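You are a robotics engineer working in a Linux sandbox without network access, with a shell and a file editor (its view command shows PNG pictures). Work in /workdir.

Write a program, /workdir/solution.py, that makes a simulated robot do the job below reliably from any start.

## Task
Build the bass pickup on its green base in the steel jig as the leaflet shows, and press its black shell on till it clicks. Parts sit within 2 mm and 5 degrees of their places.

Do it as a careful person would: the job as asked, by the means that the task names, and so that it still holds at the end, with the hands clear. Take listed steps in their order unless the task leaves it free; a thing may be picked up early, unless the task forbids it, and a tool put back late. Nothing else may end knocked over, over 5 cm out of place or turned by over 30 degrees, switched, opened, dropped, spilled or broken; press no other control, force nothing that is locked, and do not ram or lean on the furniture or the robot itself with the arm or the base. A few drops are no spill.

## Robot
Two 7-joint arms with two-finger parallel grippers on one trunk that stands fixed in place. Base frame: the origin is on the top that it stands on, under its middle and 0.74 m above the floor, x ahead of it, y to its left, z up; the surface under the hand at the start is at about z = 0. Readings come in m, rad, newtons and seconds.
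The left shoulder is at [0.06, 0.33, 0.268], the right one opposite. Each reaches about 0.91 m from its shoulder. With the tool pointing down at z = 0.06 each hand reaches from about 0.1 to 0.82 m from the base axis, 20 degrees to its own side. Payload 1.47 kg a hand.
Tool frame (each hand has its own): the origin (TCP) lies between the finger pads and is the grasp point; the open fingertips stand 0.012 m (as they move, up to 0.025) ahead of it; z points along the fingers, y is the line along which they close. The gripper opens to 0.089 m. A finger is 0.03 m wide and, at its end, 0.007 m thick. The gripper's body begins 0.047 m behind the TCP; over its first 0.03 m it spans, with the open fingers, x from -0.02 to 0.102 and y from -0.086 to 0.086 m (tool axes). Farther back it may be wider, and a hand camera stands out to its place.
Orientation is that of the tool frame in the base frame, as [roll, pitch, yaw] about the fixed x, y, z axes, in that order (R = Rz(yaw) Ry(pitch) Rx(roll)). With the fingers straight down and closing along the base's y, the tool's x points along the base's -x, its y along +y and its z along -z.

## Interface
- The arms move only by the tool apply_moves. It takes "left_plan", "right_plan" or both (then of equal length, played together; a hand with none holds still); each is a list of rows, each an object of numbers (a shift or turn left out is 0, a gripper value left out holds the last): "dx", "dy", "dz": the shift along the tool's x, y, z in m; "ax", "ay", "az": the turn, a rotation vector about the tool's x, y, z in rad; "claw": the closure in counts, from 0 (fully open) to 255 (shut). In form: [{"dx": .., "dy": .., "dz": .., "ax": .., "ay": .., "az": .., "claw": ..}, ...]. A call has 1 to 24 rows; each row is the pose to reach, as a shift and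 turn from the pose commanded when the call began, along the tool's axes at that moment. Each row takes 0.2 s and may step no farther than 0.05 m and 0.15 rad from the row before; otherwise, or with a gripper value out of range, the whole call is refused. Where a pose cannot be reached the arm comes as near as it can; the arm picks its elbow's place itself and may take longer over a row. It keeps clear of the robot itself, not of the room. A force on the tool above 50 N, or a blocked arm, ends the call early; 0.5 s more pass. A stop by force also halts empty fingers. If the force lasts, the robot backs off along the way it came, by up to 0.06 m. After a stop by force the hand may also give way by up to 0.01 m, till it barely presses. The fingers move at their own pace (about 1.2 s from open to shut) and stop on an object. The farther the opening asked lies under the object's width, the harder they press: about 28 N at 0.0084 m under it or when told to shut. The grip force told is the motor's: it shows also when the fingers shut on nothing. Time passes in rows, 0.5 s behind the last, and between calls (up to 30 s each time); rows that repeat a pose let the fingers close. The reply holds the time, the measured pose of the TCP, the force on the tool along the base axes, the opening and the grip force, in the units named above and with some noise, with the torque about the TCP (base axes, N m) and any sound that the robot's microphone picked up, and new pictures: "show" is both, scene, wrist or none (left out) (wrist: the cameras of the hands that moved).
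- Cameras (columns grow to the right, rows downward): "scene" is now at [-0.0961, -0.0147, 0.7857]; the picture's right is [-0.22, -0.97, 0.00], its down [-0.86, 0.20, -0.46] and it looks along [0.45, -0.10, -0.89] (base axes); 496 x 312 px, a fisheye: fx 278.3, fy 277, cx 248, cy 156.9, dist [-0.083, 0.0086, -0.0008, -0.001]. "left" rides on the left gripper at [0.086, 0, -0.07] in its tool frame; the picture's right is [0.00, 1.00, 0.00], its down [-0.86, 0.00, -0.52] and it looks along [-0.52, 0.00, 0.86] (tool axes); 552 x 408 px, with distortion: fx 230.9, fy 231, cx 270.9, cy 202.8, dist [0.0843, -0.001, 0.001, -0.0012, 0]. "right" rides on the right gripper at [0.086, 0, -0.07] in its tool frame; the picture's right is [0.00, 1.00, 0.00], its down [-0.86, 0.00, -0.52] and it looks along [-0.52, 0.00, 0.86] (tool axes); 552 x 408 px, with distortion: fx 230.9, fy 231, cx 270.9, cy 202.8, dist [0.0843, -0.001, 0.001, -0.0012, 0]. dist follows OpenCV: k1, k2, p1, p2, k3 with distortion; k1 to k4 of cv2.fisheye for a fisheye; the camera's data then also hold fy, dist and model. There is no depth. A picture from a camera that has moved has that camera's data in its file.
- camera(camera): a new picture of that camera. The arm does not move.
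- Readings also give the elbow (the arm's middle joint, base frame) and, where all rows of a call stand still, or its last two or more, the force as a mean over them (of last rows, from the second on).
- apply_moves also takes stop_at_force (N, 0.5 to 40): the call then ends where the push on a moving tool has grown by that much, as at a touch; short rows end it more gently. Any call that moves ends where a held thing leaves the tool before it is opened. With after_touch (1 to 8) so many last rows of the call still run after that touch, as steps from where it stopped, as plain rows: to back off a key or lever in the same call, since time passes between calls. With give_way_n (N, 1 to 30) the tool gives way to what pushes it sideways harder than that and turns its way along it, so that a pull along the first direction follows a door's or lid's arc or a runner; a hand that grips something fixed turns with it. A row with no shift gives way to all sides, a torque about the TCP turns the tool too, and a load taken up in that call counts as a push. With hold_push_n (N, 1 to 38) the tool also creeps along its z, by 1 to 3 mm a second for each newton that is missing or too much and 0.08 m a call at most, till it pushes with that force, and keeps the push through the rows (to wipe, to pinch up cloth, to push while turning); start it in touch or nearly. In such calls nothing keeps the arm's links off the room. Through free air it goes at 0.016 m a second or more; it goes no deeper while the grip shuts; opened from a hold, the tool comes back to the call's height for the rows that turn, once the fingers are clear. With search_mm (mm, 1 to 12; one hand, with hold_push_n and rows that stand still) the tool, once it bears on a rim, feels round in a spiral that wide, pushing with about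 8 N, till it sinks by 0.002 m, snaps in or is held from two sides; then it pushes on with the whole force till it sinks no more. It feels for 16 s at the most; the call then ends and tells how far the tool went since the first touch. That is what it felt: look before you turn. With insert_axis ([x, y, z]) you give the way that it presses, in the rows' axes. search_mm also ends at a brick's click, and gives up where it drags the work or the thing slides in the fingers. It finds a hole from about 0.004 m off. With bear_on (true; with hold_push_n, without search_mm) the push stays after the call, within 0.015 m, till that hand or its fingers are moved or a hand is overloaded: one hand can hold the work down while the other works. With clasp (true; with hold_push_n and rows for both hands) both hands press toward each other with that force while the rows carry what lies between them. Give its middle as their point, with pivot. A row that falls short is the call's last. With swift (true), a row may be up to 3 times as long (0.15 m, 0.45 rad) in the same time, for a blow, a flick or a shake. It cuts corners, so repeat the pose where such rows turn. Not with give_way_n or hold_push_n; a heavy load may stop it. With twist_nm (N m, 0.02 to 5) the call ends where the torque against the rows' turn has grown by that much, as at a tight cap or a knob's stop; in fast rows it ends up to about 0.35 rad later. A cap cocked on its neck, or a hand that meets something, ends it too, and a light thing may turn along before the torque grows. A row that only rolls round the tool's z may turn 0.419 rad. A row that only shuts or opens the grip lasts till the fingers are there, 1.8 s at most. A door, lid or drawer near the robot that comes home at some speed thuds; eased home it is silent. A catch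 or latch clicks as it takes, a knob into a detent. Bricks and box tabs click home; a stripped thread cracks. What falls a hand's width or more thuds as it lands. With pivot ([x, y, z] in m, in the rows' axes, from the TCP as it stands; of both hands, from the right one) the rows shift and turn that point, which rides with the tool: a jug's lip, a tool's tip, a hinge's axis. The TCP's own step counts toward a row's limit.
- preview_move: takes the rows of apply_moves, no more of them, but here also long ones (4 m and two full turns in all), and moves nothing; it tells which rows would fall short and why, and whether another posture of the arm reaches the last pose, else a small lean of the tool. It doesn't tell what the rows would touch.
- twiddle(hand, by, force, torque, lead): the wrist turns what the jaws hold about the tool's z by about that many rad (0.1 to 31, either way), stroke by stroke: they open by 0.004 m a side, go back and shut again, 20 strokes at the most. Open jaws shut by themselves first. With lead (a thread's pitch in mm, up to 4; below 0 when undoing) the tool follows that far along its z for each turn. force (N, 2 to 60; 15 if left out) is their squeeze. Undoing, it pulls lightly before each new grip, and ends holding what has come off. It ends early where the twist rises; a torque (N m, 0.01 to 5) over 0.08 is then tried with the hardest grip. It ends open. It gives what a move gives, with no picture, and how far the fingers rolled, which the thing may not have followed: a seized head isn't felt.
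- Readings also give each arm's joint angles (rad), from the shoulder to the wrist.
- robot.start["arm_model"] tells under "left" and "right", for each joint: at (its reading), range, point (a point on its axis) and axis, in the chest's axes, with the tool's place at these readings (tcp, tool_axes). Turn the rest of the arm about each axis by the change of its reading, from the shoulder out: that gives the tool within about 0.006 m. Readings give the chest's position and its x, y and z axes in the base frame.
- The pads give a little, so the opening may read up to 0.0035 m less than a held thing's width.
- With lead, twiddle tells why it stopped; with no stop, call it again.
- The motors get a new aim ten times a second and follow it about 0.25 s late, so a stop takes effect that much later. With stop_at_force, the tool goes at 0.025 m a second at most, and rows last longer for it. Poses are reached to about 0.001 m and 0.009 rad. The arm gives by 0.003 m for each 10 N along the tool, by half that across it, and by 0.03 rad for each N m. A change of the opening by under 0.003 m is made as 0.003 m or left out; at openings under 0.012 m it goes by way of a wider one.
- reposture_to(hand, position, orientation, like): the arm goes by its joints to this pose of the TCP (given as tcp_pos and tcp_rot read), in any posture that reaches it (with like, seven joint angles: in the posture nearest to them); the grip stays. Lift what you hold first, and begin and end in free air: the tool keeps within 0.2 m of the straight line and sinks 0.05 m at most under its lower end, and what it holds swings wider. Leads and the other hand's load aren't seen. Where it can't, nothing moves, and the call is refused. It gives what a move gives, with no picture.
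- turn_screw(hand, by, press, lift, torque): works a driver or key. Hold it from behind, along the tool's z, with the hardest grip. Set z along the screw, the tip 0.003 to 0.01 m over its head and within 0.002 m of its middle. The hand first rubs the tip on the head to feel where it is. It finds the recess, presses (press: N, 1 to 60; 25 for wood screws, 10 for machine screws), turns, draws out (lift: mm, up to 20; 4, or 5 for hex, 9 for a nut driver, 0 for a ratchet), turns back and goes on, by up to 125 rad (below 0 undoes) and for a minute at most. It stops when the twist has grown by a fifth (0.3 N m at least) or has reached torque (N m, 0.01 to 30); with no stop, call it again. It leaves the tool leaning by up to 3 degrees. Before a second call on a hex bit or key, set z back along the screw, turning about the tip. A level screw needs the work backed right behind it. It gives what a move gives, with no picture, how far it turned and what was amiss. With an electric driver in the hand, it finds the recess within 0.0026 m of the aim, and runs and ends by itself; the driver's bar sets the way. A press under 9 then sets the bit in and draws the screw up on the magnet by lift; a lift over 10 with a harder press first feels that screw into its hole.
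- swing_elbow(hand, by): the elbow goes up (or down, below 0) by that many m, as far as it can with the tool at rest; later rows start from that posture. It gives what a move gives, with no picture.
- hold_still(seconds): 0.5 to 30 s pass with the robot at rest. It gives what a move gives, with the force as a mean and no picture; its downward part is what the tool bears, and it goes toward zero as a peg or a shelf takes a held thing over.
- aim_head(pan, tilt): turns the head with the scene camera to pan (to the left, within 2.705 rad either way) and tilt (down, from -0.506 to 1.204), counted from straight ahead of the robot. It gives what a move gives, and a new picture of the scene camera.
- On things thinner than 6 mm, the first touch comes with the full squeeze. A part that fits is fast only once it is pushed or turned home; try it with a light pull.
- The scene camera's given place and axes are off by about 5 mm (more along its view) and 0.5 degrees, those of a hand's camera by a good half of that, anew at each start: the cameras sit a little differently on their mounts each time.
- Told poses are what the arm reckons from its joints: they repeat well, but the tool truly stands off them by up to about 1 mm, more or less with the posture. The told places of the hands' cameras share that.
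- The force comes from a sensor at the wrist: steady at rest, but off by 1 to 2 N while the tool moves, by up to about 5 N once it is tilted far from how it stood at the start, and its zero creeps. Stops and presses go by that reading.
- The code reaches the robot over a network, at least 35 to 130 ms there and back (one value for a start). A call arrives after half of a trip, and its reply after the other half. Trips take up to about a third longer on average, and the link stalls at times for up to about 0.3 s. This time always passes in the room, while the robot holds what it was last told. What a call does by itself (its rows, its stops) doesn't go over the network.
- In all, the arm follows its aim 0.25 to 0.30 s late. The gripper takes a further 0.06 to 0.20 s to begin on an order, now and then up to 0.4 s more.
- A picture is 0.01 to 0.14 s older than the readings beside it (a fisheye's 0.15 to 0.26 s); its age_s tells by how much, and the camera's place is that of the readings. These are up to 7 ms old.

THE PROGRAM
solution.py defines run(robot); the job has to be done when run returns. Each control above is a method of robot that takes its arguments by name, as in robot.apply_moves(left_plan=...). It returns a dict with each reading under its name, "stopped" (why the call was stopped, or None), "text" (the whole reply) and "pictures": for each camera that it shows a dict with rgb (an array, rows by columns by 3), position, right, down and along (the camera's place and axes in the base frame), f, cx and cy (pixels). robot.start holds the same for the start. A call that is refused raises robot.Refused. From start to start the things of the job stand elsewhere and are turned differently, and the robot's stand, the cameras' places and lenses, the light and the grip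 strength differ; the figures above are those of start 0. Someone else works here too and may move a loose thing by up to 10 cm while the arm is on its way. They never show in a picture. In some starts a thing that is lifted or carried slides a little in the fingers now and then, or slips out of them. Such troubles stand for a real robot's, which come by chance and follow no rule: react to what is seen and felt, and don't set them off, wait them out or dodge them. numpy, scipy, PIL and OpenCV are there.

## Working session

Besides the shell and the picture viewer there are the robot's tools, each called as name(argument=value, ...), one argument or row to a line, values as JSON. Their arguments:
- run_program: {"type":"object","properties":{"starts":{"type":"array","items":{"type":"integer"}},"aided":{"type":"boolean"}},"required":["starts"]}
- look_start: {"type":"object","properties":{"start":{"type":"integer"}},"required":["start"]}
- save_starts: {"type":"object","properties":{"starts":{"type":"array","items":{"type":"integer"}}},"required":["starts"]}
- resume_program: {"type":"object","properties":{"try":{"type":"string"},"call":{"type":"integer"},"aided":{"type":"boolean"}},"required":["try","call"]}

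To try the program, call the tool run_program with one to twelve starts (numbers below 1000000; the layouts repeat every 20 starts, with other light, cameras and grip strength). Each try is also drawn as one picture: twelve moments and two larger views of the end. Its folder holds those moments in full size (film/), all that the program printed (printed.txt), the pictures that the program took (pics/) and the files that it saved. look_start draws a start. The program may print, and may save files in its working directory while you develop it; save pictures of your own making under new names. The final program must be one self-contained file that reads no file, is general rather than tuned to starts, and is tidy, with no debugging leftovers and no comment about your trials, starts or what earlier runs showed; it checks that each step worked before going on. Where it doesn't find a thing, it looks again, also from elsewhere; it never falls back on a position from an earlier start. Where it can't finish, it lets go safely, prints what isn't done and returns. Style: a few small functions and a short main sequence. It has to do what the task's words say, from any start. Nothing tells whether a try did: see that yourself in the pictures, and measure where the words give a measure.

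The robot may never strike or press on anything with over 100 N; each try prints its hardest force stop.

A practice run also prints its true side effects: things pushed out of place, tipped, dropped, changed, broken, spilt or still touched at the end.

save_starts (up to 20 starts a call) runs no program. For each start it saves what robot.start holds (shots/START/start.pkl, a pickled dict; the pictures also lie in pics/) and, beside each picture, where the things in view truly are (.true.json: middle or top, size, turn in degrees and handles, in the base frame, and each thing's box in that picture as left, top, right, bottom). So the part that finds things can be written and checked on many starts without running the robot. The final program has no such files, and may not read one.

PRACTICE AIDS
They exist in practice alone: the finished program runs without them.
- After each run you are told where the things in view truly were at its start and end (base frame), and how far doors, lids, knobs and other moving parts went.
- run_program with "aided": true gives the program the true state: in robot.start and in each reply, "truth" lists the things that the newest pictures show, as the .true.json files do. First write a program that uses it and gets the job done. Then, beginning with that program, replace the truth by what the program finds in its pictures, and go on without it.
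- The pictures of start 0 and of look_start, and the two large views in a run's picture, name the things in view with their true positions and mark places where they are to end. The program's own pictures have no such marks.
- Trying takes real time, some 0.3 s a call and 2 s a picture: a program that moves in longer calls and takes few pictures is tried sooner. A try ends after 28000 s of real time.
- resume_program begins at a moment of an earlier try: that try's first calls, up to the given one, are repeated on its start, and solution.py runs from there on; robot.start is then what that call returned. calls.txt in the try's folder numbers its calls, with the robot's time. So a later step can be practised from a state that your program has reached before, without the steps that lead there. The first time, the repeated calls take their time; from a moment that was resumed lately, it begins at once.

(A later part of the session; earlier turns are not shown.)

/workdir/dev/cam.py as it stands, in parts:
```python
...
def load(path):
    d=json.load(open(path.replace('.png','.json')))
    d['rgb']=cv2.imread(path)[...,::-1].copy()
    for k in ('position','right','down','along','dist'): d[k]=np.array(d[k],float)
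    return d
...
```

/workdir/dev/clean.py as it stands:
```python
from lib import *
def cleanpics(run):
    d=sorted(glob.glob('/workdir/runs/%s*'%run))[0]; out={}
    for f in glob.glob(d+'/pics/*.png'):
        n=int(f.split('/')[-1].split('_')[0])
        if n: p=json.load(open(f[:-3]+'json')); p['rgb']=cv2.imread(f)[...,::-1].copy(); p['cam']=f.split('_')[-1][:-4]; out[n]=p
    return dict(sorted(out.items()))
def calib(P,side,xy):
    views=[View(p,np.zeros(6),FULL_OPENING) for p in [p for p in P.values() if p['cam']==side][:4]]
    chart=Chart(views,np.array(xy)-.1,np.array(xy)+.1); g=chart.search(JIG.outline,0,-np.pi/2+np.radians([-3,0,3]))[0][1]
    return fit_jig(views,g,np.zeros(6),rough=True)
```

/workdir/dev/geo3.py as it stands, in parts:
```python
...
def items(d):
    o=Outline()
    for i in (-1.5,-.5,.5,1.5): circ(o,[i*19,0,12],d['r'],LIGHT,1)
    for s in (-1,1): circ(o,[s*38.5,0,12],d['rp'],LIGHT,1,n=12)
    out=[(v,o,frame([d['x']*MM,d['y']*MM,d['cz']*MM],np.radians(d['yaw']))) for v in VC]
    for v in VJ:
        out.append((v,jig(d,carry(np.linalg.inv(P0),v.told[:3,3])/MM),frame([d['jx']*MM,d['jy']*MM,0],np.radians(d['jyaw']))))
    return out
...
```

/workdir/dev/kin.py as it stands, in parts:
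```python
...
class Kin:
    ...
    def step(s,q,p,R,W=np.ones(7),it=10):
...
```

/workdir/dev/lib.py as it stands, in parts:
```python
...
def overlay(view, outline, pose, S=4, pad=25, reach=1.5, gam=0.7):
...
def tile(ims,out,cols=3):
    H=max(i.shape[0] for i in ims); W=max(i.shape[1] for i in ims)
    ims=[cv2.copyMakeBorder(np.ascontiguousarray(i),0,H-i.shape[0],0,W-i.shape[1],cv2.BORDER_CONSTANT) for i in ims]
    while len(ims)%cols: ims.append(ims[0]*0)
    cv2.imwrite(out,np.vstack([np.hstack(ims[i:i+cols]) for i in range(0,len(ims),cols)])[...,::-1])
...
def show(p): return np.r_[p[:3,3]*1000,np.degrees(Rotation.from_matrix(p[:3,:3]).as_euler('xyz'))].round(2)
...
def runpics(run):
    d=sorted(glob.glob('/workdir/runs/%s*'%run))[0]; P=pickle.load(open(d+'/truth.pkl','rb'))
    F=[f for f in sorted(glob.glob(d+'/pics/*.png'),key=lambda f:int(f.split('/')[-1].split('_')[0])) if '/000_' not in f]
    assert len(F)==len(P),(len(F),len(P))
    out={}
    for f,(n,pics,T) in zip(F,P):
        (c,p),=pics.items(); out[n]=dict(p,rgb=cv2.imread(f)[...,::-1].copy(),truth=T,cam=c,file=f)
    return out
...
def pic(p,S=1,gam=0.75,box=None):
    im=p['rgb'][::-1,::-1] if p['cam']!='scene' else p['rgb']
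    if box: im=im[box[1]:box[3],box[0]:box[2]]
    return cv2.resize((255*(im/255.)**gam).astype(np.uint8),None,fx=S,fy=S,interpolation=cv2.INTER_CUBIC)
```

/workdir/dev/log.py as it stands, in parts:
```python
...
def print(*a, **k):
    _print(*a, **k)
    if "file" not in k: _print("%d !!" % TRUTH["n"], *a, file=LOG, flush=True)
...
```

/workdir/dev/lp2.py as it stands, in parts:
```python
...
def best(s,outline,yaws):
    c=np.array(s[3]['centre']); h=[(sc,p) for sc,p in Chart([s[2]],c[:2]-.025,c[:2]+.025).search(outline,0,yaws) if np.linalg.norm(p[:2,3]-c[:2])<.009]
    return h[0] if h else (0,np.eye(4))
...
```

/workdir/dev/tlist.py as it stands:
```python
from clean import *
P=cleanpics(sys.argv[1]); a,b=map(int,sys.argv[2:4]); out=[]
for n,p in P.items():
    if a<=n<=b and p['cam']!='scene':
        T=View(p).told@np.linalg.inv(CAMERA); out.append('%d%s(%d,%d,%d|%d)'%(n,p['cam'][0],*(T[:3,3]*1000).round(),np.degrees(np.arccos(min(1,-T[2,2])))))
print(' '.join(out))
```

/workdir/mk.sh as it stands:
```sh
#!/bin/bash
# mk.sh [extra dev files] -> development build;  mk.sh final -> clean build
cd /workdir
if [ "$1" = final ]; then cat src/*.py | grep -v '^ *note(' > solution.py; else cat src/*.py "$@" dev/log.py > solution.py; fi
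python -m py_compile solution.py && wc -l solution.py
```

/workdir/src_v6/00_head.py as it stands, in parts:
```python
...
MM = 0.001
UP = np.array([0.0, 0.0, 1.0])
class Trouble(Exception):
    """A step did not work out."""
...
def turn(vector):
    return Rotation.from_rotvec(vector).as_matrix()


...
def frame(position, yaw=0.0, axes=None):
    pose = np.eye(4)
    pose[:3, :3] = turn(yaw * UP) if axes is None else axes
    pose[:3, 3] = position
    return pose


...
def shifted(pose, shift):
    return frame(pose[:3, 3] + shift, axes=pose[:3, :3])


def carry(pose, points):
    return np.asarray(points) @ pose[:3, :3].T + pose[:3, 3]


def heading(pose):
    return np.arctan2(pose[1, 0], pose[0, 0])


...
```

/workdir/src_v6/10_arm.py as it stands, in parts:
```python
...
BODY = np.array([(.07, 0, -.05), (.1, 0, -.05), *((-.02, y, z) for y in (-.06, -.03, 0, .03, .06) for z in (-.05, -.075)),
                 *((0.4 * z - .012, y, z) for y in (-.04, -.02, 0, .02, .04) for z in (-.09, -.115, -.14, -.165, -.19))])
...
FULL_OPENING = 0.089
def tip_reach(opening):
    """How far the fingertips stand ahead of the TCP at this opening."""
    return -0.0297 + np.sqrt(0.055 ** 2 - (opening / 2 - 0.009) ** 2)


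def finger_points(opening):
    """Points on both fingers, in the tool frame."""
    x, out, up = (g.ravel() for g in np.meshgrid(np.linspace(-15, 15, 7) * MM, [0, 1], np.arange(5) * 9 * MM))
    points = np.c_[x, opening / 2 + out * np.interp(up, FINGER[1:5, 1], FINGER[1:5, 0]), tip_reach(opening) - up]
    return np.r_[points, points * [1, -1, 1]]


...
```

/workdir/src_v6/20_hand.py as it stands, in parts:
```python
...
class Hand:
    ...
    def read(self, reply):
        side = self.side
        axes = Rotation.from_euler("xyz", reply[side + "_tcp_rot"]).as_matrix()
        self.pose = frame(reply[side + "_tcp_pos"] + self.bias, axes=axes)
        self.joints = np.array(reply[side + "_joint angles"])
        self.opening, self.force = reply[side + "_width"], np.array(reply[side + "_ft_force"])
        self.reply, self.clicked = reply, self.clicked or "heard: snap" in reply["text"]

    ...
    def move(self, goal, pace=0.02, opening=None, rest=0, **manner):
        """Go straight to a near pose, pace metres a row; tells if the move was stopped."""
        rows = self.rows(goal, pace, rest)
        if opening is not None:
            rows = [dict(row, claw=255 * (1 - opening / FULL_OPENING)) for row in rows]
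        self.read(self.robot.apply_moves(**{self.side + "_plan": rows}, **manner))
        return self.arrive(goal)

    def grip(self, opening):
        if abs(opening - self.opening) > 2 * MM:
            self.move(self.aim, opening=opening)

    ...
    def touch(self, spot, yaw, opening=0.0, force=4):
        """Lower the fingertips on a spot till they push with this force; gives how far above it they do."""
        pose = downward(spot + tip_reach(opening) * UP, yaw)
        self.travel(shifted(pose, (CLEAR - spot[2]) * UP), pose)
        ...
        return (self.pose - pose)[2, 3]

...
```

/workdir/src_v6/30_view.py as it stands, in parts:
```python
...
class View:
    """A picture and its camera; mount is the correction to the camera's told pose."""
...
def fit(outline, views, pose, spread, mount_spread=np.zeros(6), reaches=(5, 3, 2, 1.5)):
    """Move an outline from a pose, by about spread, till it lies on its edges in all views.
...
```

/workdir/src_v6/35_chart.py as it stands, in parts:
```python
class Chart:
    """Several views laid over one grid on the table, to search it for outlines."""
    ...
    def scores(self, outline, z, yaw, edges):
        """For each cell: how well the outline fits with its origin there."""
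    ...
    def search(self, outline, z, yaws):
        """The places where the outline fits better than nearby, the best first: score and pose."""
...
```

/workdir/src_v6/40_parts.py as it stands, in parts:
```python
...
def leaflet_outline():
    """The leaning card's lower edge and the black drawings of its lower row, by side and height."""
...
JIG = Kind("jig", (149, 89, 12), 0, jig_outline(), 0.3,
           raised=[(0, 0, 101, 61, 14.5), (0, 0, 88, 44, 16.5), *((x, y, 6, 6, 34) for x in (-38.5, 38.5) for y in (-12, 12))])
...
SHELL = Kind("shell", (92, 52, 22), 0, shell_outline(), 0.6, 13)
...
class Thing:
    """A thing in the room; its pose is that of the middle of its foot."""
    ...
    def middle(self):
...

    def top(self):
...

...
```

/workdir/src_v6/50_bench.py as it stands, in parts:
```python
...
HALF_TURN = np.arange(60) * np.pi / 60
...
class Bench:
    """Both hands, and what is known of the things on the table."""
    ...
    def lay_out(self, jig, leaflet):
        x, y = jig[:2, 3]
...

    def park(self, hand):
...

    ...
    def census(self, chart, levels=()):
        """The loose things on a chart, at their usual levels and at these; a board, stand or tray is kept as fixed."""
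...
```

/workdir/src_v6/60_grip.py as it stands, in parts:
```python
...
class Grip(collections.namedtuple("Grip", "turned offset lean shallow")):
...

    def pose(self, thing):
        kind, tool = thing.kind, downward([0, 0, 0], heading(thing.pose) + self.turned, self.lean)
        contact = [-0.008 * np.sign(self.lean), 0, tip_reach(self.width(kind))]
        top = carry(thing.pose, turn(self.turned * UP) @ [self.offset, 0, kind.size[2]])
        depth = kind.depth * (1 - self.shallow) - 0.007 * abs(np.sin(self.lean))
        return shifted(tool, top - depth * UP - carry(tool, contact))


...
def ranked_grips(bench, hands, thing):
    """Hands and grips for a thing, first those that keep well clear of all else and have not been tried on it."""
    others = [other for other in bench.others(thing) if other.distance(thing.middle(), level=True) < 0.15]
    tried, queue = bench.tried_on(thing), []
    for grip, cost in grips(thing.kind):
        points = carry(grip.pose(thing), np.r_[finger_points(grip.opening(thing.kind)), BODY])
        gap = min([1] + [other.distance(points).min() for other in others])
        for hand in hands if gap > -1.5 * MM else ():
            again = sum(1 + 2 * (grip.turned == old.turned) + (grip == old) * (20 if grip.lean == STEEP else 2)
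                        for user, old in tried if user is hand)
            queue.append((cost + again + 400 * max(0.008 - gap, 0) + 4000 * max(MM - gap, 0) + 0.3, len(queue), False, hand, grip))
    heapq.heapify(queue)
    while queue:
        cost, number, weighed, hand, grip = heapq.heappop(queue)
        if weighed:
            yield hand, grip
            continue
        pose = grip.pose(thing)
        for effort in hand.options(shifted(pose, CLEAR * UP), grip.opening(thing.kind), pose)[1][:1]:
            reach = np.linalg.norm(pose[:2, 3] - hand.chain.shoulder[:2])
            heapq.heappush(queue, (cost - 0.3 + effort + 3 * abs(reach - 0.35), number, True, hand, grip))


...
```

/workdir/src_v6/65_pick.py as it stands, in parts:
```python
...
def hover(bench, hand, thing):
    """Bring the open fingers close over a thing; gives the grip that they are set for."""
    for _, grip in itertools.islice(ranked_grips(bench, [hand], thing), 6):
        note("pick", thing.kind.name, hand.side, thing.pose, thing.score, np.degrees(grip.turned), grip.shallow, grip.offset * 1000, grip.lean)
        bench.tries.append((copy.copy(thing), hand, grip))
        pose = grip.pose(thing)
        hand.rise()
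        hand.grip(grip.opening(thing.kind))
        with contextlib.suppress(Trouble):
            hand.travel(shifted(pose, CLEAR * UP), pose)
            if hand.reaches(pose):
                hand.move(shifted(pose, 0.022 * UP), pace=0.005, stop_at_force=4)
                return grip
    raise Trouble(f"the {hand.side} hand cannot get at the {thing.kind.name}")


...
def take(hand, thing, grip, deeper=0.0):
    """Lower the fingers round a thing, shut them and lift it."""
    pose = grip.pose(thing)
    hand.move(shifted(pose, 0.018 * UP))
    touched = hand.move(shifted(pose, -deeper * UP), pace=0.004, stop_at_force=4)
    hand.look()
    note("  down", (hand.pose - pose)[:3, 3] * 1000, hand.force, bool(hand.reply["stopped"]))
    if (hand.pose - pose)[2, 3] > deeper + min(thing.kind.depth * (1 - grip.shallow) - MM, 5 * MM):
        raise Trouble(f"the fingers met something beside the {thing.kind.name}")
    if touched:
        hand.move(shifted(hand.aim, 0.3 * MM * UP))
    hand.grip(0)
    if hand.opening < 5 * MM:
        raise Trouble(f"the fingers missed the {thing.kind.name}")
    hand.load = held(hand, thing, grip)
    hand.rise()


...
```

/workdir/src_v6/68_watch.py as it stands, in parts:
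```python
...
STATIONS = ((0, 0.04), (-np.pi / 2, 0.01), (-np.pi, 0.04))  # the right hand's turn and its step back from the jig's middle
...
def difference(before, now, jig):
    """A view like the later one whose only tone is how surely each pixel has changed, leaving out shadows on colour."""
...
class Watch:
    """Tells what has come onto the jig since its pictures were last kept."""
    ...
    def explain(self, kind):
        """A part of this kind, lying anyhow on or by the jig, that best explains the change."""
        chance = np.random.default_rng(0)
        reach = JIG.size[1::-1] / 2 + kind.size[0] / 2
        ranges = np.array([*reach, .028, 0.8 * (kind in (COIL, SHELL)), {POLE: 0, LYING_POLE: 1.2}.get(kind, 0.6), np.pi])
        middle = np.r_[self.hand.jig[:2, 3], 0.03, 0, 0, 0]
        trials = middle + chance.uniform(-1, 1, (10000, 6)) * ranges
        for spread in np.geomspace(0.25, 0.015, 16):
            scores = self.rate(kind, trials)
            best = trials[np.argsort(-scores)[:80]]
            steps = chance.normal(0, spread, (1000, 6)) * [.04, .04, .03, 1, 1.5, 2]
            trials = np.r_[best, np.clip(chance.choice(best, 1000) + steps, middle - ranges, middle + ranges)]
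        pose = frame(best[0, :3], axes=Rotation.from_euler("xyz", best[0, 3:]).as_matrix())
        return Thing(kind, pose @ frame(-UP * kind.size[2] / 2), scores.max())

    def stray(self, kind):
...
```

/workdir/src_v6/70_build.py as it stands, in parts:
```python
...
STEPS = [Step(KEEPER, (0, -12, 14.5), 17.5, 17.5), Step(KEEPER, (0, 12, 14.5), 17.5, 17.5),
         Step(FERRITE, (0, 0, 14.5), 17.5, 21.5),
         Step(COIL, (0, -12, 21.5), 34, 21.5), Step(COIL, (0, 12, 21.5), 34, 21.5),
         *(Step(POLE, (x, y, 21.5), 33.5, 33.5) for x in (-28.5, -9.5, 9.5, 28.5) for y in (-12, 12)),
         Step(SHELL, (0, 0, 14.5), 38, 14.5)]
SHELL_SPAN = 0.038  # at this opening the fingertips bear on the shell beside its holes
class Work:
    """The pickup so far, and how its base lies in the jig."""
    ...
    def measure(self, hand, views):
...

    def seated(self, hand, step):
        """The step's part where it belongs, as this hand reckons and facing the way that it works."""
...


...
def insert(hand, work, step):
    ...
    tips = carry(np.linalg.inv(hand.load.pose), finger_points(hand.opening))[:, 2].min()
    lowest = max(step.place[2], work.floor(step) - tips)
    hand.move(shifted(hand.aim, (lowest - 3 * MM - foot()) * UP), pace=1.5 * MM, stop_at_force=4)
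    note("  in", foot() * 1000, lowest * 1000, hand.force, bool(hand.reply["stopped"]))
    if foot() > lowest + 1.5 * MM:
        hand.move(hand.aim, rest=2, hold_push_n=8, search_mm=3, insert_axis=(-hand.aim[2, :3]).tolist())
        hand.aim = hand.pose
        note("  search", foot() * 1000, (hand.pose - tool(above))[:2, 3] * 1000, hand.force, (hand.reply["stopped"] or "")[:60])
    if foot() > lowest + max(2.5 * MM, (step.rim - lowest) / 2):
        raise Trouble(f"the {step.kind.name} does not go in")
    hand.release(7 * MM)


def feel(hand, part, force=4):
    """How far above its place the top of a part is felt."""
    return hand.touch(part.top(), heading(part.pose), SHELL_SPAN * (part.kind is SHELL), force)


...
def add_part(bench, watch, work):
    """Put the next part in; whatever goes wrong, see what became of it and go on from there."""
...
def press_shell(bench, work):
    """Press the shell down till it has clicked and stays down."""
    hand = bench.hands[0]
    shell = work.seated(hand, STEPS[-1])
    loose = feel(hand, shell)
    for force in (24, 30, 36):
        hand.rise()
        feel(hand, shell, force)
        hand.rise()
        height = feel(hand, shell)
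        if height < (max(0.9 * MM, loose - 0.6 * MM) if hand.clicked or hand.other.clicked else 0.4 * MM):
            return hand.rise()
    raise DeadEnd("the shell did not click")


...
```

```bash
cd /workdir/dev; for f in ../runs/0*/log.txt; do awk '/STEP 13/{s=1} s&&/  search /{print $3}' $f; done | sort -n | tr '\n' ' '; cat > t157b.py <<'EOF'
from clean import *
import time
P=cleanpics('047_start157'); jig,mount=pickle.load(open('/workdir/tmp/cal157.pkl','rb'))
class H: pass
h=H(); h.jig=jig; h.sense=1
w=Work(); w.done=STEPS[:-1]
b=Bench.__new__(Bench); b.hands=[h]; b.tries=[]; b.things=[]; b.fixed=[Thing(JIG,jig)]+[w.seated(h,s) for s in w.done]
V=lambda ns:[View(P[n],mount,FULL_OPENING) for n in ns]
kept=V([570,572,574]); ims=[]
for ns in ([608,611,613],[621,623,625],[646,648,650],[705,707,709]):
    views=V(ns); watch=Watch(b); watch.changes=[difference(a,c,jig) for a,c in zip(kept,views)]
    s=watch.explain(SHELL); print(ns,'explain',show(s.pose),(s.middle()*1000).round(1),round(s.score,2))
    for reaches in ((12,8,5,3,2,1.5),(20,14,9,6,4,2,1.5)):
        pose,met,_=fit(SHELL.outline,views,s.pose,np.array([.005,.005,.005,.2,.2,.1]),reaches=reaches); print('   fit',show(pose),(Thing(SHELL,pose).middle()*1000).round(1),round(met,2))
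    ims+=[overlay(v,SHELL.outline,pose,S=2) for v in views]
tile(ims,'/workdir/tmp/a.png',6)
EOF
python t157b.py
```

```text
8.87 14.49 14.89 14.94 15.06 15.07 15.07 15.26 15.34 15.46 15.48 15.54 15.57 15.64 15.72 15.73 15.73 15.82 15.87 15.90 15.97 16.04 16.99 17.38 32.40 32.52 32.55 32.59 32.66 32.67 32.71 32.73 32.79 32.82 32.83 32.88 32.89 32.92 33.08 33.09 33.11 33.26 [608, 611, 613] explain [295.51  38.41  32.58  16.5    3.8   90.26] [298.6  39.1  43.1] 0.66
   fit [291.26  39.15  25.17  25.13   1.42  90.73] [295.9  39.5  35.1] 0.59
   fit [290.64  39.32  24.68  25.79   0.04  89.44] [295.4  39.3  34.6] 0.7
[621, 623, 625] explain [296.67  38.95  32.47  15.13   3.58  90.51] [299.5  39.6  43.1] 0.65
   fit [293.4   39.26  24.26  23.25   0.13  89.9 ] [297.7  39.3  34.4] 0.73
   fit [293.4   39.25  24.25  23.26   0.13  89.89] [297.7  39.3  34.4] 0.73
[646, 648, 650] explain [296.47  40.79  31.13  20.27  -0.39  91.06] [300.3  40.8  41.5] 0.66
   fit [293.6   40.45  23.89  23.92   0.49  90.16] [298.1  40.6  33.9] 0.75
   fit [293.52  40.39  23.94  24.09   0.11  90.1 ] [298.   40.4  34. ] 0.7
[705, 707, 709] explain [296.19  39.1   33.31  18.47   4.65  91.72] [299.6  40.1  43.7] 0.66
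   fit [293.55  39.74  24.13  23.71   0.01  90.07] [298.   39.7  34.2] 0.74
   fit [293.54  39.73  24.13  23.74   0.02  90.08] [298.   39.7  34.2] 0.74
```

```bash
cd /workdir/dev; for f in ../runs/0*/log.txt; do awk '/STEP 13/{s=1} s&&/  search /&&$3>30{print FILENAME,$0}' $f; done | cut -c9-130
```

```text
029_start4/log.txt 945   search 32.73 [3.1 -1.4] [-8.0 1.0 7.1] 
029_start4/log.txt 981   search 32.82 [0.8 -2.0] [2.2 1.7 7.6] 
029_start4/log.txt 1017   search 32.88 [-0.8 0.7] [1.1 -3.3 8.2] 
029_start4/log.txt 1053   search 33.09 [2.9 -2.2] [-1.5 0.5 1.0] stopped in row 3 (right hand): it sank and bears again, o
029_start4/log.txt 1089   search 32.83 [-0.2 -0.3] [1.5 2.0 6.9] 
029_start4/log.txt 1129   search 33.11 [3.3 0.0] [-1.4 -0.8 1.6] stopped in row 3 (right hand): it sank and bears again, o
029_start4/log.txt 1165   search 32.79 [-1.7 -3.2] [3.8 2.8 5.0] 
029_start4/log.txt 1201   search 33.08 [2.9 0.2] [-1.3 -0.5 1.4] stopped in row 3 (right hand): it sank and bears again, o
029_start4/log.txt 1237   search 32.55 [-0.4 -1.9] [-1.4 -0.1 7.7] 
029_start4/log.txt 1273   search 32.92 [2.0 0.1] [-1.9 2.9 5.5] 
029_start4/log.txt 1309   search 33.26 [1.7 -1.7] [0.6 6.2 4.7] 
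029_start4/log.txt 1345   search 32.67 [-1.4 1.1] [0.7 -1.9 1.4] stopped in row 3 (right hand): it sank and bears again, o
029_start4/log.txt 1381   search 32.59 [-0.8 0.1] [0.4 -2.3 8.9] 
029_start4/log.txt 1417   search 32.52 [0.8 -3.7] [1.3 0.9 9.6] 
029_start4/log.txt 1453   search 32.40 [3.4 0.7] [-4.0 2.4 5.6] 
029_start4/log.txt 1489   search 32.71 [-1.2 1.4] [0.6 -2.3 1.3] stopped in row 3 (right hand): it sank and bears again, o
029_start4/log.txt 1531   search 32.66 [0.2 0.9] [0.1 -3.0 7.0] 
029_start4/log.txt 1567   search 32.89 [0.6 1.2] [0.2 -1.6 1.0] stopped in row 3 (right hand): it sank and bears again, or
```

View /workdir/tmp/a.png

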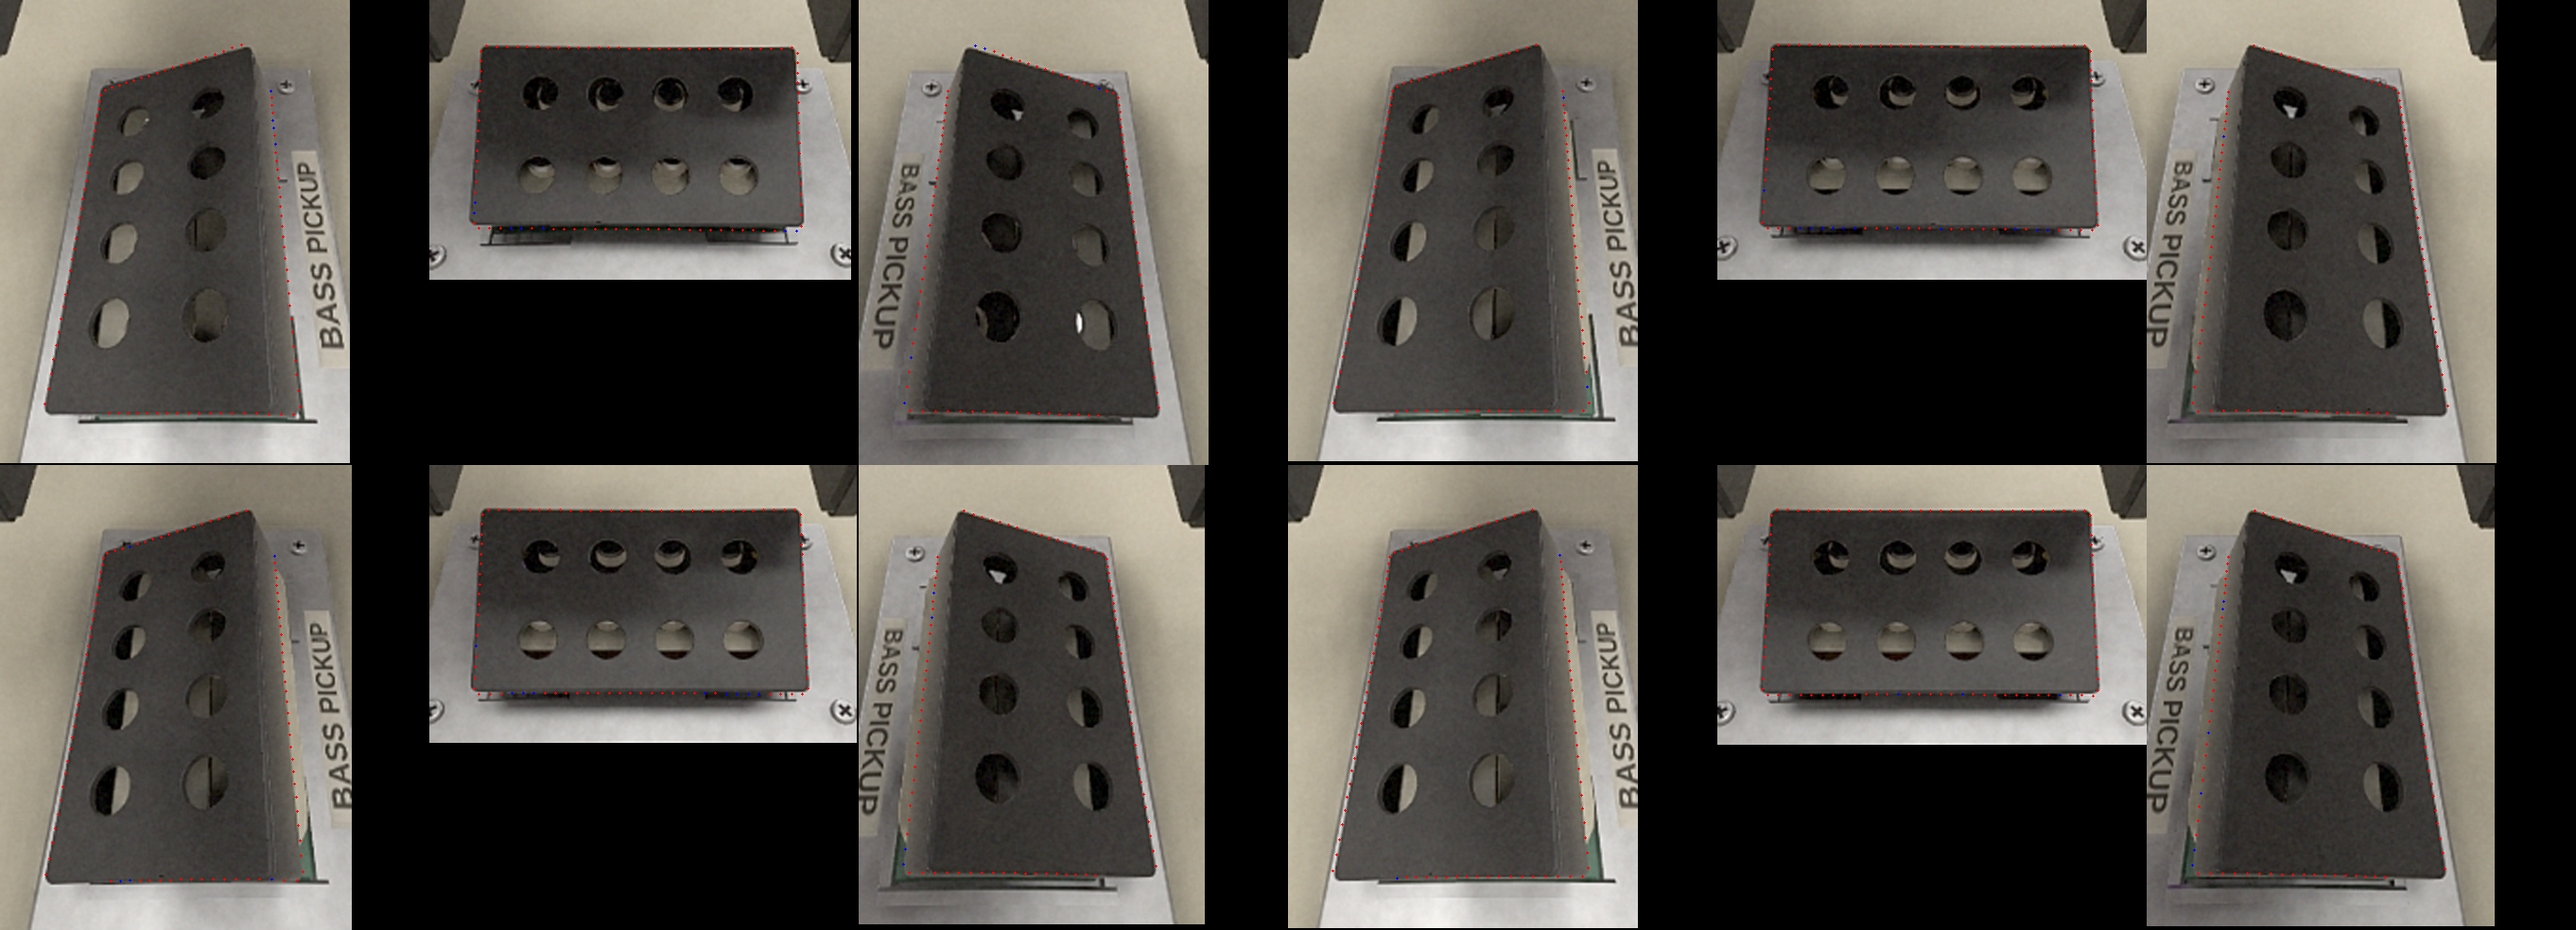

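```bash
cd /workdir; python - <<'EOF'
import re
def sub(f,a,b):
    s=open(f).read(); assert s.count(a)==1,(f,a,s.count(a)); open(f,'w').write(s.replace(a,b))
sub('src/60_grip.py','''    def pose(self, thing):
        kind, tool''','''    def room(self, kind):
        """Points on the hand and in the space that its fingertips close through, in the tool frame."""
        width, opening = self.width(kind), self.opening(kind)
        shut = itertools.product(np.linspace(-15, 15, 13) * MM, np.linspace(width * (width > 15 * MM), opening, 6), (-.5, .5))
        return np.r_[finger_points(opening), BODY, [(x, side * gap, tip_reach(width)) for x, gap, side in shut]]

    def pose(self, thing, short=0.0):
        """The tool's pose for this grip, or so far short of it; the hand rolls with a shell that lies aslant."""
        kind, tool''')
sub('src/60_grip.py','''        return shifted(tool, top - depth * UP - carry(tool, contact))
''','''        roll = turn(thing.pose[:3, 0] * np.arcsin(thing.pose[2, 1]) * (kind is SHELL))
        return frame(top, axes=roll) @ shifted(tool, (short - depth) * UP - carry(tool, contact))
''')
sub('src/60_grip.py','np.r_[finger_points(grip.opening(thing.kind)), BODY])\n        gap','grip.room(thing.kind))\n        gap')
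sub('src/65_pick.py','hand.move(shifted(pose, 0.022 * UP), pace','hand.move(grip.pose(thing, 0.022), pace')
sub('src/65_pick.py','''    hand.move(shifted(pose, 0.018 * UP))
    touched = hand.move(shifted(pose, -deeper * UP), pace''','''    hand.move(grip.pose(thing, 0.018))
    touched = hand.move(grip.pose(thing, -deeper), pace''')
sub('src/70_build.py','lowest + max(2.5 * MM, (step.rim - lowest) / 2)','lowest + np.clip((step.rim - lowest) / 2, 2.5 * MM, 6 * MM)')
sub('src/70_build.py','''def feel(hand, part, force=4):
    """How far above its place the top of a part is felt."""
    return hand.touch(part.top(), heading(part.pose), SHELL_SPAN * (part.kind is SHELL), force)
''','''def feel(hand, part, opening=0.0, force=4):
    """How far above its place the top of a part is felt."""
    return hand.touch(part.top(), heading(part.pose), opening, force)
''')
sub('src/70_build.py','loose = feel(hand, shell)','loose = feel(hand, shell, SHELL_SPAN)')
sub('src/70_build.py','feel(hand, shell, force)','feel(hand, shell, SHELL_SPAN, force)')
sub('src/70_build.py','height = feel(hand, shell)','height = feel(hand, shell, SHELL_SPAN)')
sub('src/68_watch.py','''        pose = frame(best[0, :3], axes=Rotation.from_euler("xyz", best[0, 3:]).as_matrix())
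        return Thing(kind, pose @ frame(-UP * kind.size[2] / 2), scores.max())
''','''        pose = frame(best[0, :3], axes=Rotation.from_euler("xyz", best[0, 3:]).as_matrix()) @ frame(-UP * kind.size[2] / 2)
        return Thing(kind, self.settle(pose) if kind is SHELL else pose, scores.max())

    def settle(self, guess):
        """The shell's pose by its outline: being hollow, it may lie lower on the work than a solid part could."""
        spread, reaches = [.005, .005, .005, .2, .2, .1], (20, 14, 9, 6, 4, 2, 1.5)
        pose, met, _ = fit(SHELL.outline, list(self.views.values()), guess, spread, reaches=reaches)
        return pose if met > 0.45 else guess
''')
EOF
cd dev; python tlist.py 047_start159 60 135; python see2.py 047_start159 4 1.8 150,100,400,360 91 93 96 104; d=$(ls -d ../runs/047_start159*); sed -n 52,110p $d/calls.txt | awk '{printf "%s:%s ",$1,substr($4,1,3)}'
```

```text
61l(309,50,124|20) 66r(191,-49,80|0) 69r(181,-10,80|0) 71r(191,29,80|0) 73r(205,168,80|0) 79r(206,164,64|0) 82r(206,164,42|0) 91r(191,-50,80|0) 93r(181,-10,80|0) 96r(191,29,80|0) 104r(202,40,43|0) 116r(192,-50,80|0) 119r(182,-10,80|0) 121r(191,30,80|0) 134r(193,1,43|0)
52:rep 53:cam 54:rep 55:cam 56:rep 57:cam 58:rep 59:cam 60:app 61:rep 62:pre 63:app 64:cam 65:app 66:app 67:cam 68:app 69:app 70:rep 71:app 72:rep 73:app 74:cam 75:rep 76:cam 77:rep 78:cam 79:app 80:rep 81:pre 82:app 83:app 84:app 85:cam 86:app 87:app 88:app 89:rep 90:app 91:app 92:app 93:rep 94:app 95:cam 96:rep 97:cam 98:rep 99:cam 100:rep 101:app 102:app 103:app 104:app 105:rep 106:pre 107:app 108:app 109:app 110:cam 
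```

View /workdir/tmp/a.png

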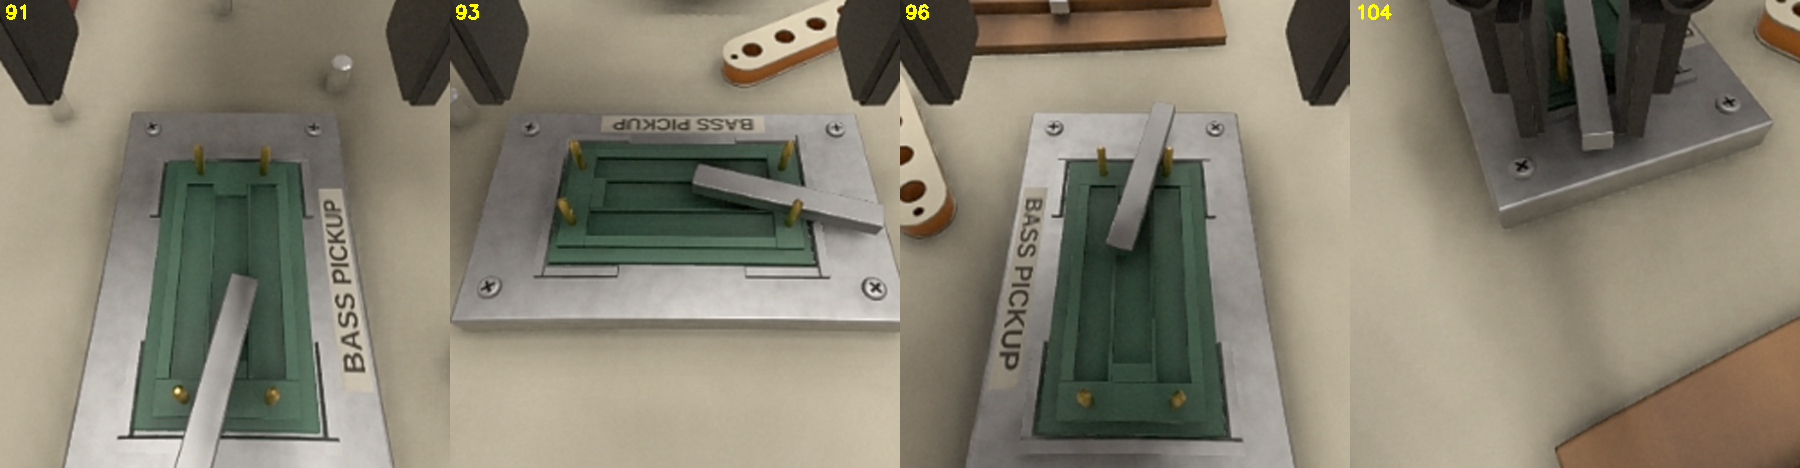

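```bash
cd /workdir/dev; cat > prep.py <<'EOF'
# prep.py RUN x y kept1 kept2 kept3  -> tmp/prep_RUN.pkl : state rebuilt from a clean run's pictures
from clean import *
run=sys.argv[1]; P=cleanpics(run); xy=tuple(map(float,sys.argv[2:4]))
cal={s:calib(P,s,xy) for s in ('right','left')}
scene=[p for p in P.values() if p['cam']=='scene'][0]
chart=Chart([View(scene)],(0.05,-0.5),(0.75,0.5),3*MM)
jig=chart.search(JIG.outline,0,HALF_TURN-np.pi)[0][1]; leaflet=chart.search(leaflet_outline(),0,np.radians(np.arange(-20,21)))[0][1]
leaflet=shifted(leaflet,(cal['right'][1]-jig)[:3,3]*[1,1,0])
first=min(n for n,p in P.items() if p['cam']=='left'); 
survey=[p for n,p in P.items() if p['cam']!='scene'][:16]
pickle.dump(dict(cal=cal,leaflet=leaflet,survey=survey,kept=[P[int(n)] for n in sys.argv[4:7]]),open('/workdir/tmp/prep_%s.pkl'%run,'wb'))
print([(c[0],show(c[1])) for c in cal.values()],show(leaflet))
EOF
python prep.py 047_start159 0.191 -0.01 66 69 71; python prep.py 047_start157 0.291 0.04 570 572 574
cat > from_clean.py <<'EOF'


def rebuild(robot, run, done):
    import pickle
    S = pickle.load(open("/workdir/tmp/prep_%s.pkl" % run, "rb")); bench, work = Bench(robot), Work()
    for h in bench.hands:
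        _, h.jig, h.mount = S["cal"][h.side]
    right = bench.hands[0]
    bench.lay_out(right.jig, S["leaflet"])
    bench.things = bench.census(Chart([View(p, S["cal"][p["cam"]][2], FULL_OPENING) for p in S["survey"]], bench.low, bench.high))
    work.done = STEPS[:done]
    if done > 12: bench.things = []
    watch = Watch(bench)
    watch.kept = {st: View(p, right.mount, FULL_OPENING) for st, p in zip(STATIONS, S["kept"])}
    work.measure(right, list(watch.kept.values()))
    bench.fixed += [work.seated(right, s) for s in work.done]
    return bench, work, watch


def go_on(bench, watch, work):
    """add_part, beginning with the look at the jig."""
    global insert, pick
    real = pick
    def once(*a):
        global pick
        pick = real
        raise Trouble("resumed")
    pick = once
    add_part(bench, watch, work)
EOF
cat > ex13.py <<'EOF'


def run(robot):
    bench, work, watch = rebuild(robot, "047_start159", 0)
    go_on(bench, watch, work)
    add_part(bench, watch, work)
EOF
cat > ex14.py <<'EOF'


def run(robot):
    bench, work, watch = rebuild(robot, "047_start157", 13)
    go_on(bench, watch, work)
    press_shell(bench, work)
    bench.park(bench.hands[0])
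EOF
cd ..; ./mk.sh dev/from_clean.py dev/ex13.py
```

```text
[(np.float64(0.7889508495742713), array([191.3 , -10.18,  -0.  ,  -0.12,   0.1 , -89.78])), (np.float64(0.7748525741684689), array([189.96,  -9.25,  -0.  ,  -0.15,   0.16, -89.99]))] [440.3  -40.18   0.     0.     0.     0.  ]
[(np.float64(0.8017237802700189), array([290.56,  39.08,   0.  ,  -0.07,  -0.09, -89.76])), (np.float64(0.8510027380227493), array([290.99,  41.21,  -0.  ,  -0.2 ,   0.11, -89.95]))] [479.56  36.08   0.     0.     0.     0.  ]
1642 solution.py
```

resume_program(
  try="047_start159",
  call=78,
  aided=true,
)

```text
start 159: the program ran to its end; ended at 339 s after 115 calls; force stops 0; side effects: none; picture: runs/049_start159/film.png
truly, at the start (base frame, m): ferrite bar middle [0.096, 0.157, 0.018], turned -86.0 degrees; keeper bar middle [0.151, 0.161, 0.018], turned -86.0 degrees; keeper bar middle [0.205, 0.164, 0.018], turned -86.0 degrees; pickup coil middle [0.205, -0.288, 0.006], turned -161.0 degrees; pickup coil middle [0.093, 0.048, 0.006], turned -61.0 degrees; pole piece middle [0.381, -0.145, 0.008], turned 33.0 degrees; pole piece middle [0.387, -0.335, 0.008], turned -126.0 degrees; pole piece middle [0.326, -0.109, 0.008], turned -37.0 degrees; pole piece middle [0.378, -0.039, 0.008], turned -1.0 degrees; pickup shell middle [0.33, 0.124, 0.011], turned 29.0 degrees; leaflet middle [0.53, -0.042, 0.133], turned -90.0 degrees; pole stand middle [0.316, -0.21, 0.006], turned -90.0 degrees; pickup base middle [0.191, -0.01, 0.023], turned -90.0 degrees
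truly, at the end (base frame, m): ferrite bar middle [0.096, 0.157, 0.018], turned -86.0 degrees; keeper bar middle [0.179, -0.009, 0.019], turned -91.0 degrees; keeper bar middle [0.203, -0.01, 0.019], turned 90.0 degrees; pickup coil middle [0.205, -0.288, 0.006], turned -161.0 degrees; pickup coil middle [0.093, 0.048, 0.006], turned -61.0 degrees; pole piece middle [0.381, -0.145, 0.008], turned 33.0 degrees; pole piece middle [0.141, -0.112, 0.008], turned -132.0 degrees; pole piece middle [0.326, -0.109, 0.008], turned -37.0 degrees; pole piece middle [0.108, -0.2, 0.008], turned -179.0 degrees; pole piece middle [0.271, -0.092, 0.008], turned 29.0 degrees; pole piece middle [0.378, -0.039, 0.008], turned -1.0 degrees; pickup shell middle [0.33, 0.124, 0.011], turned 29.0 degrees; pickup base middle [0.191, -0.01, 0.023], turned -90.0 degrees; ribbed board middle [0.151, 0.161, 0.007], turned -86.0 degrees; pole stand middle [0.316, -0.21, 0.006], turned -90.0 degrees; leaflet middle [0.53, -0.042, 0.133], turned -90.0 degrees
resumed
the keeper bar is no longer at [0.205 0.164 0.014]
calls 115 pics 33 cpu 29
```

```bash
cd /workdir; cut -c1-190 runs/049_start159/log.txt | head -60; ./mk.sh dev/from_clean.py dev/ex14.py
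```

```text
0   base <0.3 0.2 -0.0|0.0 0.0 0.1> 0.69
0 STEP 0 keeper bar
0 !! resumed
3   lost [([0.151, 0.161, 0.018], 0.014, -86.0, 0), ([0.195, 0.027, 0.021], 0.018, 75.0, 0)]
9   shows 0 0.17 TRUE [37.5 -15.7 3.5] yaw -15 tilt 0
9   stray keeper bar <196.2 24.7 17.2|-0.0 3.4 68.5> 0.51 TRUE [1.6 1.9 0.9] yaw 7 tilt 0
9 pick keeper bar right <196.2 24.7 17.2|-0.0 3.4 68.5> 0.51 0.00 0 -23.10 0
16   down [0.6 0.2 -2.2] [0.2 -0.3 0.1] False
20   put <310.0 239.8 0.0|0.0 0.0 68.3> [0.3 -0.3 1.5] [0.3 -0.3 0.8] 8.70
29   shows 0 0.03 TRUE [171.8 27.5 -0.8] yaw 4 tilt 0
29   stray keeper bar <113.7 90.9 3.7|0.0 5.5 -75.0> -0.02 TRUE [-58.8 54.1 4.6] yaw -11 tilt 0
38 !! the keeper bar is no longer at [0.205 0.164 0.014]
42 pick keeper bar left <150.5 161.3 14.0|0.0 0.0 93.0> 0.89 180.00 0 0.00 -0.25
47   fit <149.1 160.0 14.2|-0.0 -0.0 93.3> 0.62 1 TRUE [0.8 -2.0 -0.2] yaw 1 tilt 0
50   down [0.0 -0.3 -0.3] [-0.2 -0.2 -0.6] False
54   load <-0.4 -0.0 0.2|-0.0 -0.3 -0.0> 0.65 TRUE [-0.7 0.7 -0.0] yaw -0 tilt 0
54   base <-0.2 0.2 -0.0|0.0 0.0 -0.1> 0.66 TRUE [0.9 0.8 12.0] yaw 0 tilt 0
56   miss [-0.1 -0.2 0.0] TRUE [-0.1 0.8 4.5] yaw 0 tilt 0
57   in 16.00 14.56 [-0.4 0.1 0.1] True
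67   shows 0 1.00 TRUE [1.0 0.6 0.5] yaw -0 tilt 2
79   shows 0 1.00 TRUE [1.0 0.6 0.5] yaw -1 tilt 0
83   base <-0.2 0.3 -0.0|0.0 0.0 -0.2> 0.71 TRUE [-1.0 -0.6 12.0] yaw -0 tilt 0
83 STEP 1 keeper bar
86 pick keeper bar right <311.0 240.8 0.0|0.0 0.0 69.0> 0.83 0.00 0 0.00 0
91   fit <310.3 240.2 -0.6|0.0 -0.0 69.0> 0.92 1 TRUE [0.6 0.6 0.6] yaw -1 tilt 0
94   down [-0.3 0.7 0.5] [0.1 -0.4 0.3] False
98   load <-0.5 -0.0 0.1|0.0 -0.3 -0.0> 0.54 TRUE [0.0 -0.1 0.3] yaw -0 tilt 0
98   base <0.2 0.5 -0.0|0.0 0.0 -0.2> 0.80 TRUE [-1.4 -0.8 12.0] yaw -0 tilt 0
100   miss [-0.5 -0.5 0.0] TRUE [1.4 -0.1 5.6] yaw -0 tilt 0
101   in 16.78 14.53 [0.3 -0.6 0.6] True
102   search 14.18 [-1.6 -0.5] [1.1 -0.6 1.0] stopped in row 3 (right hand): it sank and bears again, or i
111   shows 1 1.00 TRUE [0.4 0.8 0.6] yaw -0 tilt 0
115   base <-0.6 0.5 -0.0|0.0 0.0 -0.4> 0.65 TRUE [0.4 -0.9 12.0] yaw 0 tilt 0
1643 solution.py
```

resume_program(
  try="047_start157",
  call=554,
  aided=true,
)

```text
start 157: the program ran to its end; ended at 1074 s after 107 calls; force stops 0; side effects: none; picture: runs/050_start157/film.png
truly, at the start (base frame, m): ferrite bar middle [0.227, 0.26, 0.018], turned -106.0 degrees; keeper bar middle [0.28, 0.245, 0.018], turned -106.0 degrees; keeper bar middle [0.333, 0.23, 0.018], turned -106.0 degrees; pickup coil middle [0.516, -0.213, 0.006], turned 4.0 degrees; pickup coil middle [0.139, -0.206, 0.006], turned -163.0 degrees; pole piece middle [0.386, 0.127, 0.008], turned 168.0 degrees; pole piece middle [0.292, -0.09, 0.008], turned 18.0 degrees; pole piece middle [0.325, -0.189, 0.008], turned 13.0 degrees; pole piece middle [0.423, 0.077, 0.008], turned 116.0 degrees; pickup shell middle [0.477, -0.298, 0.011], turned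 159.0 degrees; leaflet middle [0.574, 0.036, 0.133], turned -90.0 degrees; pole stand middle [0.416, -0.16, 0.006], turned -90.0 degrees; pickup base middle [0.291, 0.04, 0.023], turned -90.0 degrees; ribbed board middle [0.28, 0.245, 0.007], turned -106.0 degrees
truly, at the end (base frame, m): pickup shell middle [0.291, 0.041, 0.026], turned 90.0 degrees; dome knob middle [0.366, 0.608, 0.053], turned -90.0 degrees; chrome plate middle [0.366, 0.66, 0.035], turned -90.0 degrees; scrap tray middle [0.366, 0.46, 0.014], turned -90.0 degrees; pole stand middle [0.416, -0.16, 0.006], turned -90.0 degrees; rusty plate middle [0.366, 0.85, 0.019], turned 0.0 degrees; plate rest middle [0.366, 0.85, 0.009], turned -90.0 degrees
resumed
the fingers met something beside the shell
calls 107 pics 26 cpu 33
```

```bash
cd /workdir; cut -c1-190 runs/050_start157/log.txt | head -60; cd dev; python - <<'EOF'
from lib import *
P=runpics('050_start157'); ns=[n for n in P if 14<n<50]; print(ns)
tile([pic(P[n],1.2,box=(60,20,490,380)) for n in ns if P[n]['cam']=='right'][:9],'/workdir/tmp/a.png',3)
EOF
```

```text
0   base <-0.4 0.6 0.0|-0.0 -0.0 -0.2> 0.39
0 STEP 13 shell
0 !! resumed
4   lost [([0.296, 0.04, 0.035], 0.015, 89.0, 22)]
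11   shows 13 0.84 TRUE [0.5 -4.8 0.5] yaw -1 tilt 22
14   stray shell <290.9 39.1 24.3|-23.8 -0.0 -90.5> 0.65 TRUE [-0.9 8.4 -6.4] yaw -0 tilt 22
14 pick shell right <290.9 39.1 24.3|-23.8 -0.0 -90.5> 0.65 0.00 0 0.00 0
22   down [5.7 0.1 12.2] [-0.5 0.8 -0.1] True
22 !! the fingers met something beside the shell
27   lost [([0.309, 0.041, 0.035], 0.012, 90.0, 32)]
36   shows 13 0.73 TRUE [1.5 -17.8 -2.5] yaw -0 tilt 32
39   stray shell <304.6 40.4 19.3|-9.0 -0.1 -89.9> 0.66 TRUE [-0.6 5.5 -6.5] yaw -0 tilt 32
39 pick shell right <304.6 40.4 19.3|-9.0 -0.1 -89.9> 0.66 0.00 0.50 0.00 0
46   down [-0.3 -0.3 -1.9] [0.3 0.2 0.0] False
51   put <285.0 -135.9 0.0|0.0 0.0 -89.9> [0.4 1.0 3.7] [-0.5 0.6 -0.6] 56.10
60   shows 13 0.09 TRUE [-174.5 9.2 -14.8] yaw -1 tilt 0
60   stray shell <277.8 -81.1 15.9|-40.9 3.1 -89.3> 0.17 TRUE [54.8 11.1 -7.5] yaw -2 tilt 0
64 pick shell right <282.0 -134.4 0.0|0.0 0.0 90.0> 0.88 0.00 0 0.00 0
69   fit <281.2 -135.4 -0.2|0.0 0.0 89.1> 0.93 1 TRUE [0.4 -0.8 0.2] yaw -0 tilt 0
72   down [-0.7 0.2 -0.3] [-0.5 0.6 -0.8] False
76   load <-0.1 -0.1 -0.1|0.0 0.4 -0.2> 0.85 TRUE [1.3 -0.3 0.3] yaw 0 tilt 0
76   base <-0.2 0.6 0.0|-0.0 0.0 -0.1> 0.30 TRUE [-0.7 -0.2 12.0] yaw -0 tilt 0
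78   miss [-0.4 -0.3 -0.0] TRUE [0.6 -0.8 26.5] yaw -0 tilt 1
79   in 32.89 14.50 [-0.6 0.7 0.6] True
80   search 15.69 [-1.7 -0.4] [-0.7 0.5 0.6] stopped in row 3 (right hand): it sank and bears again, or i
89   shows 13 0.86 TRUE [0.7 1.2 1.5] yaw -0 tilt 0
93   base <0.2 -0.2 0.0|-0.0 0.0 -0.1> 0.10 TRUE [-1.1 0.6 12.0] yaw -0 tilt 0
100   HEARD apply_moves heard: snap
[22, 25, 26, 27, 32, 34, 36, 46]
```

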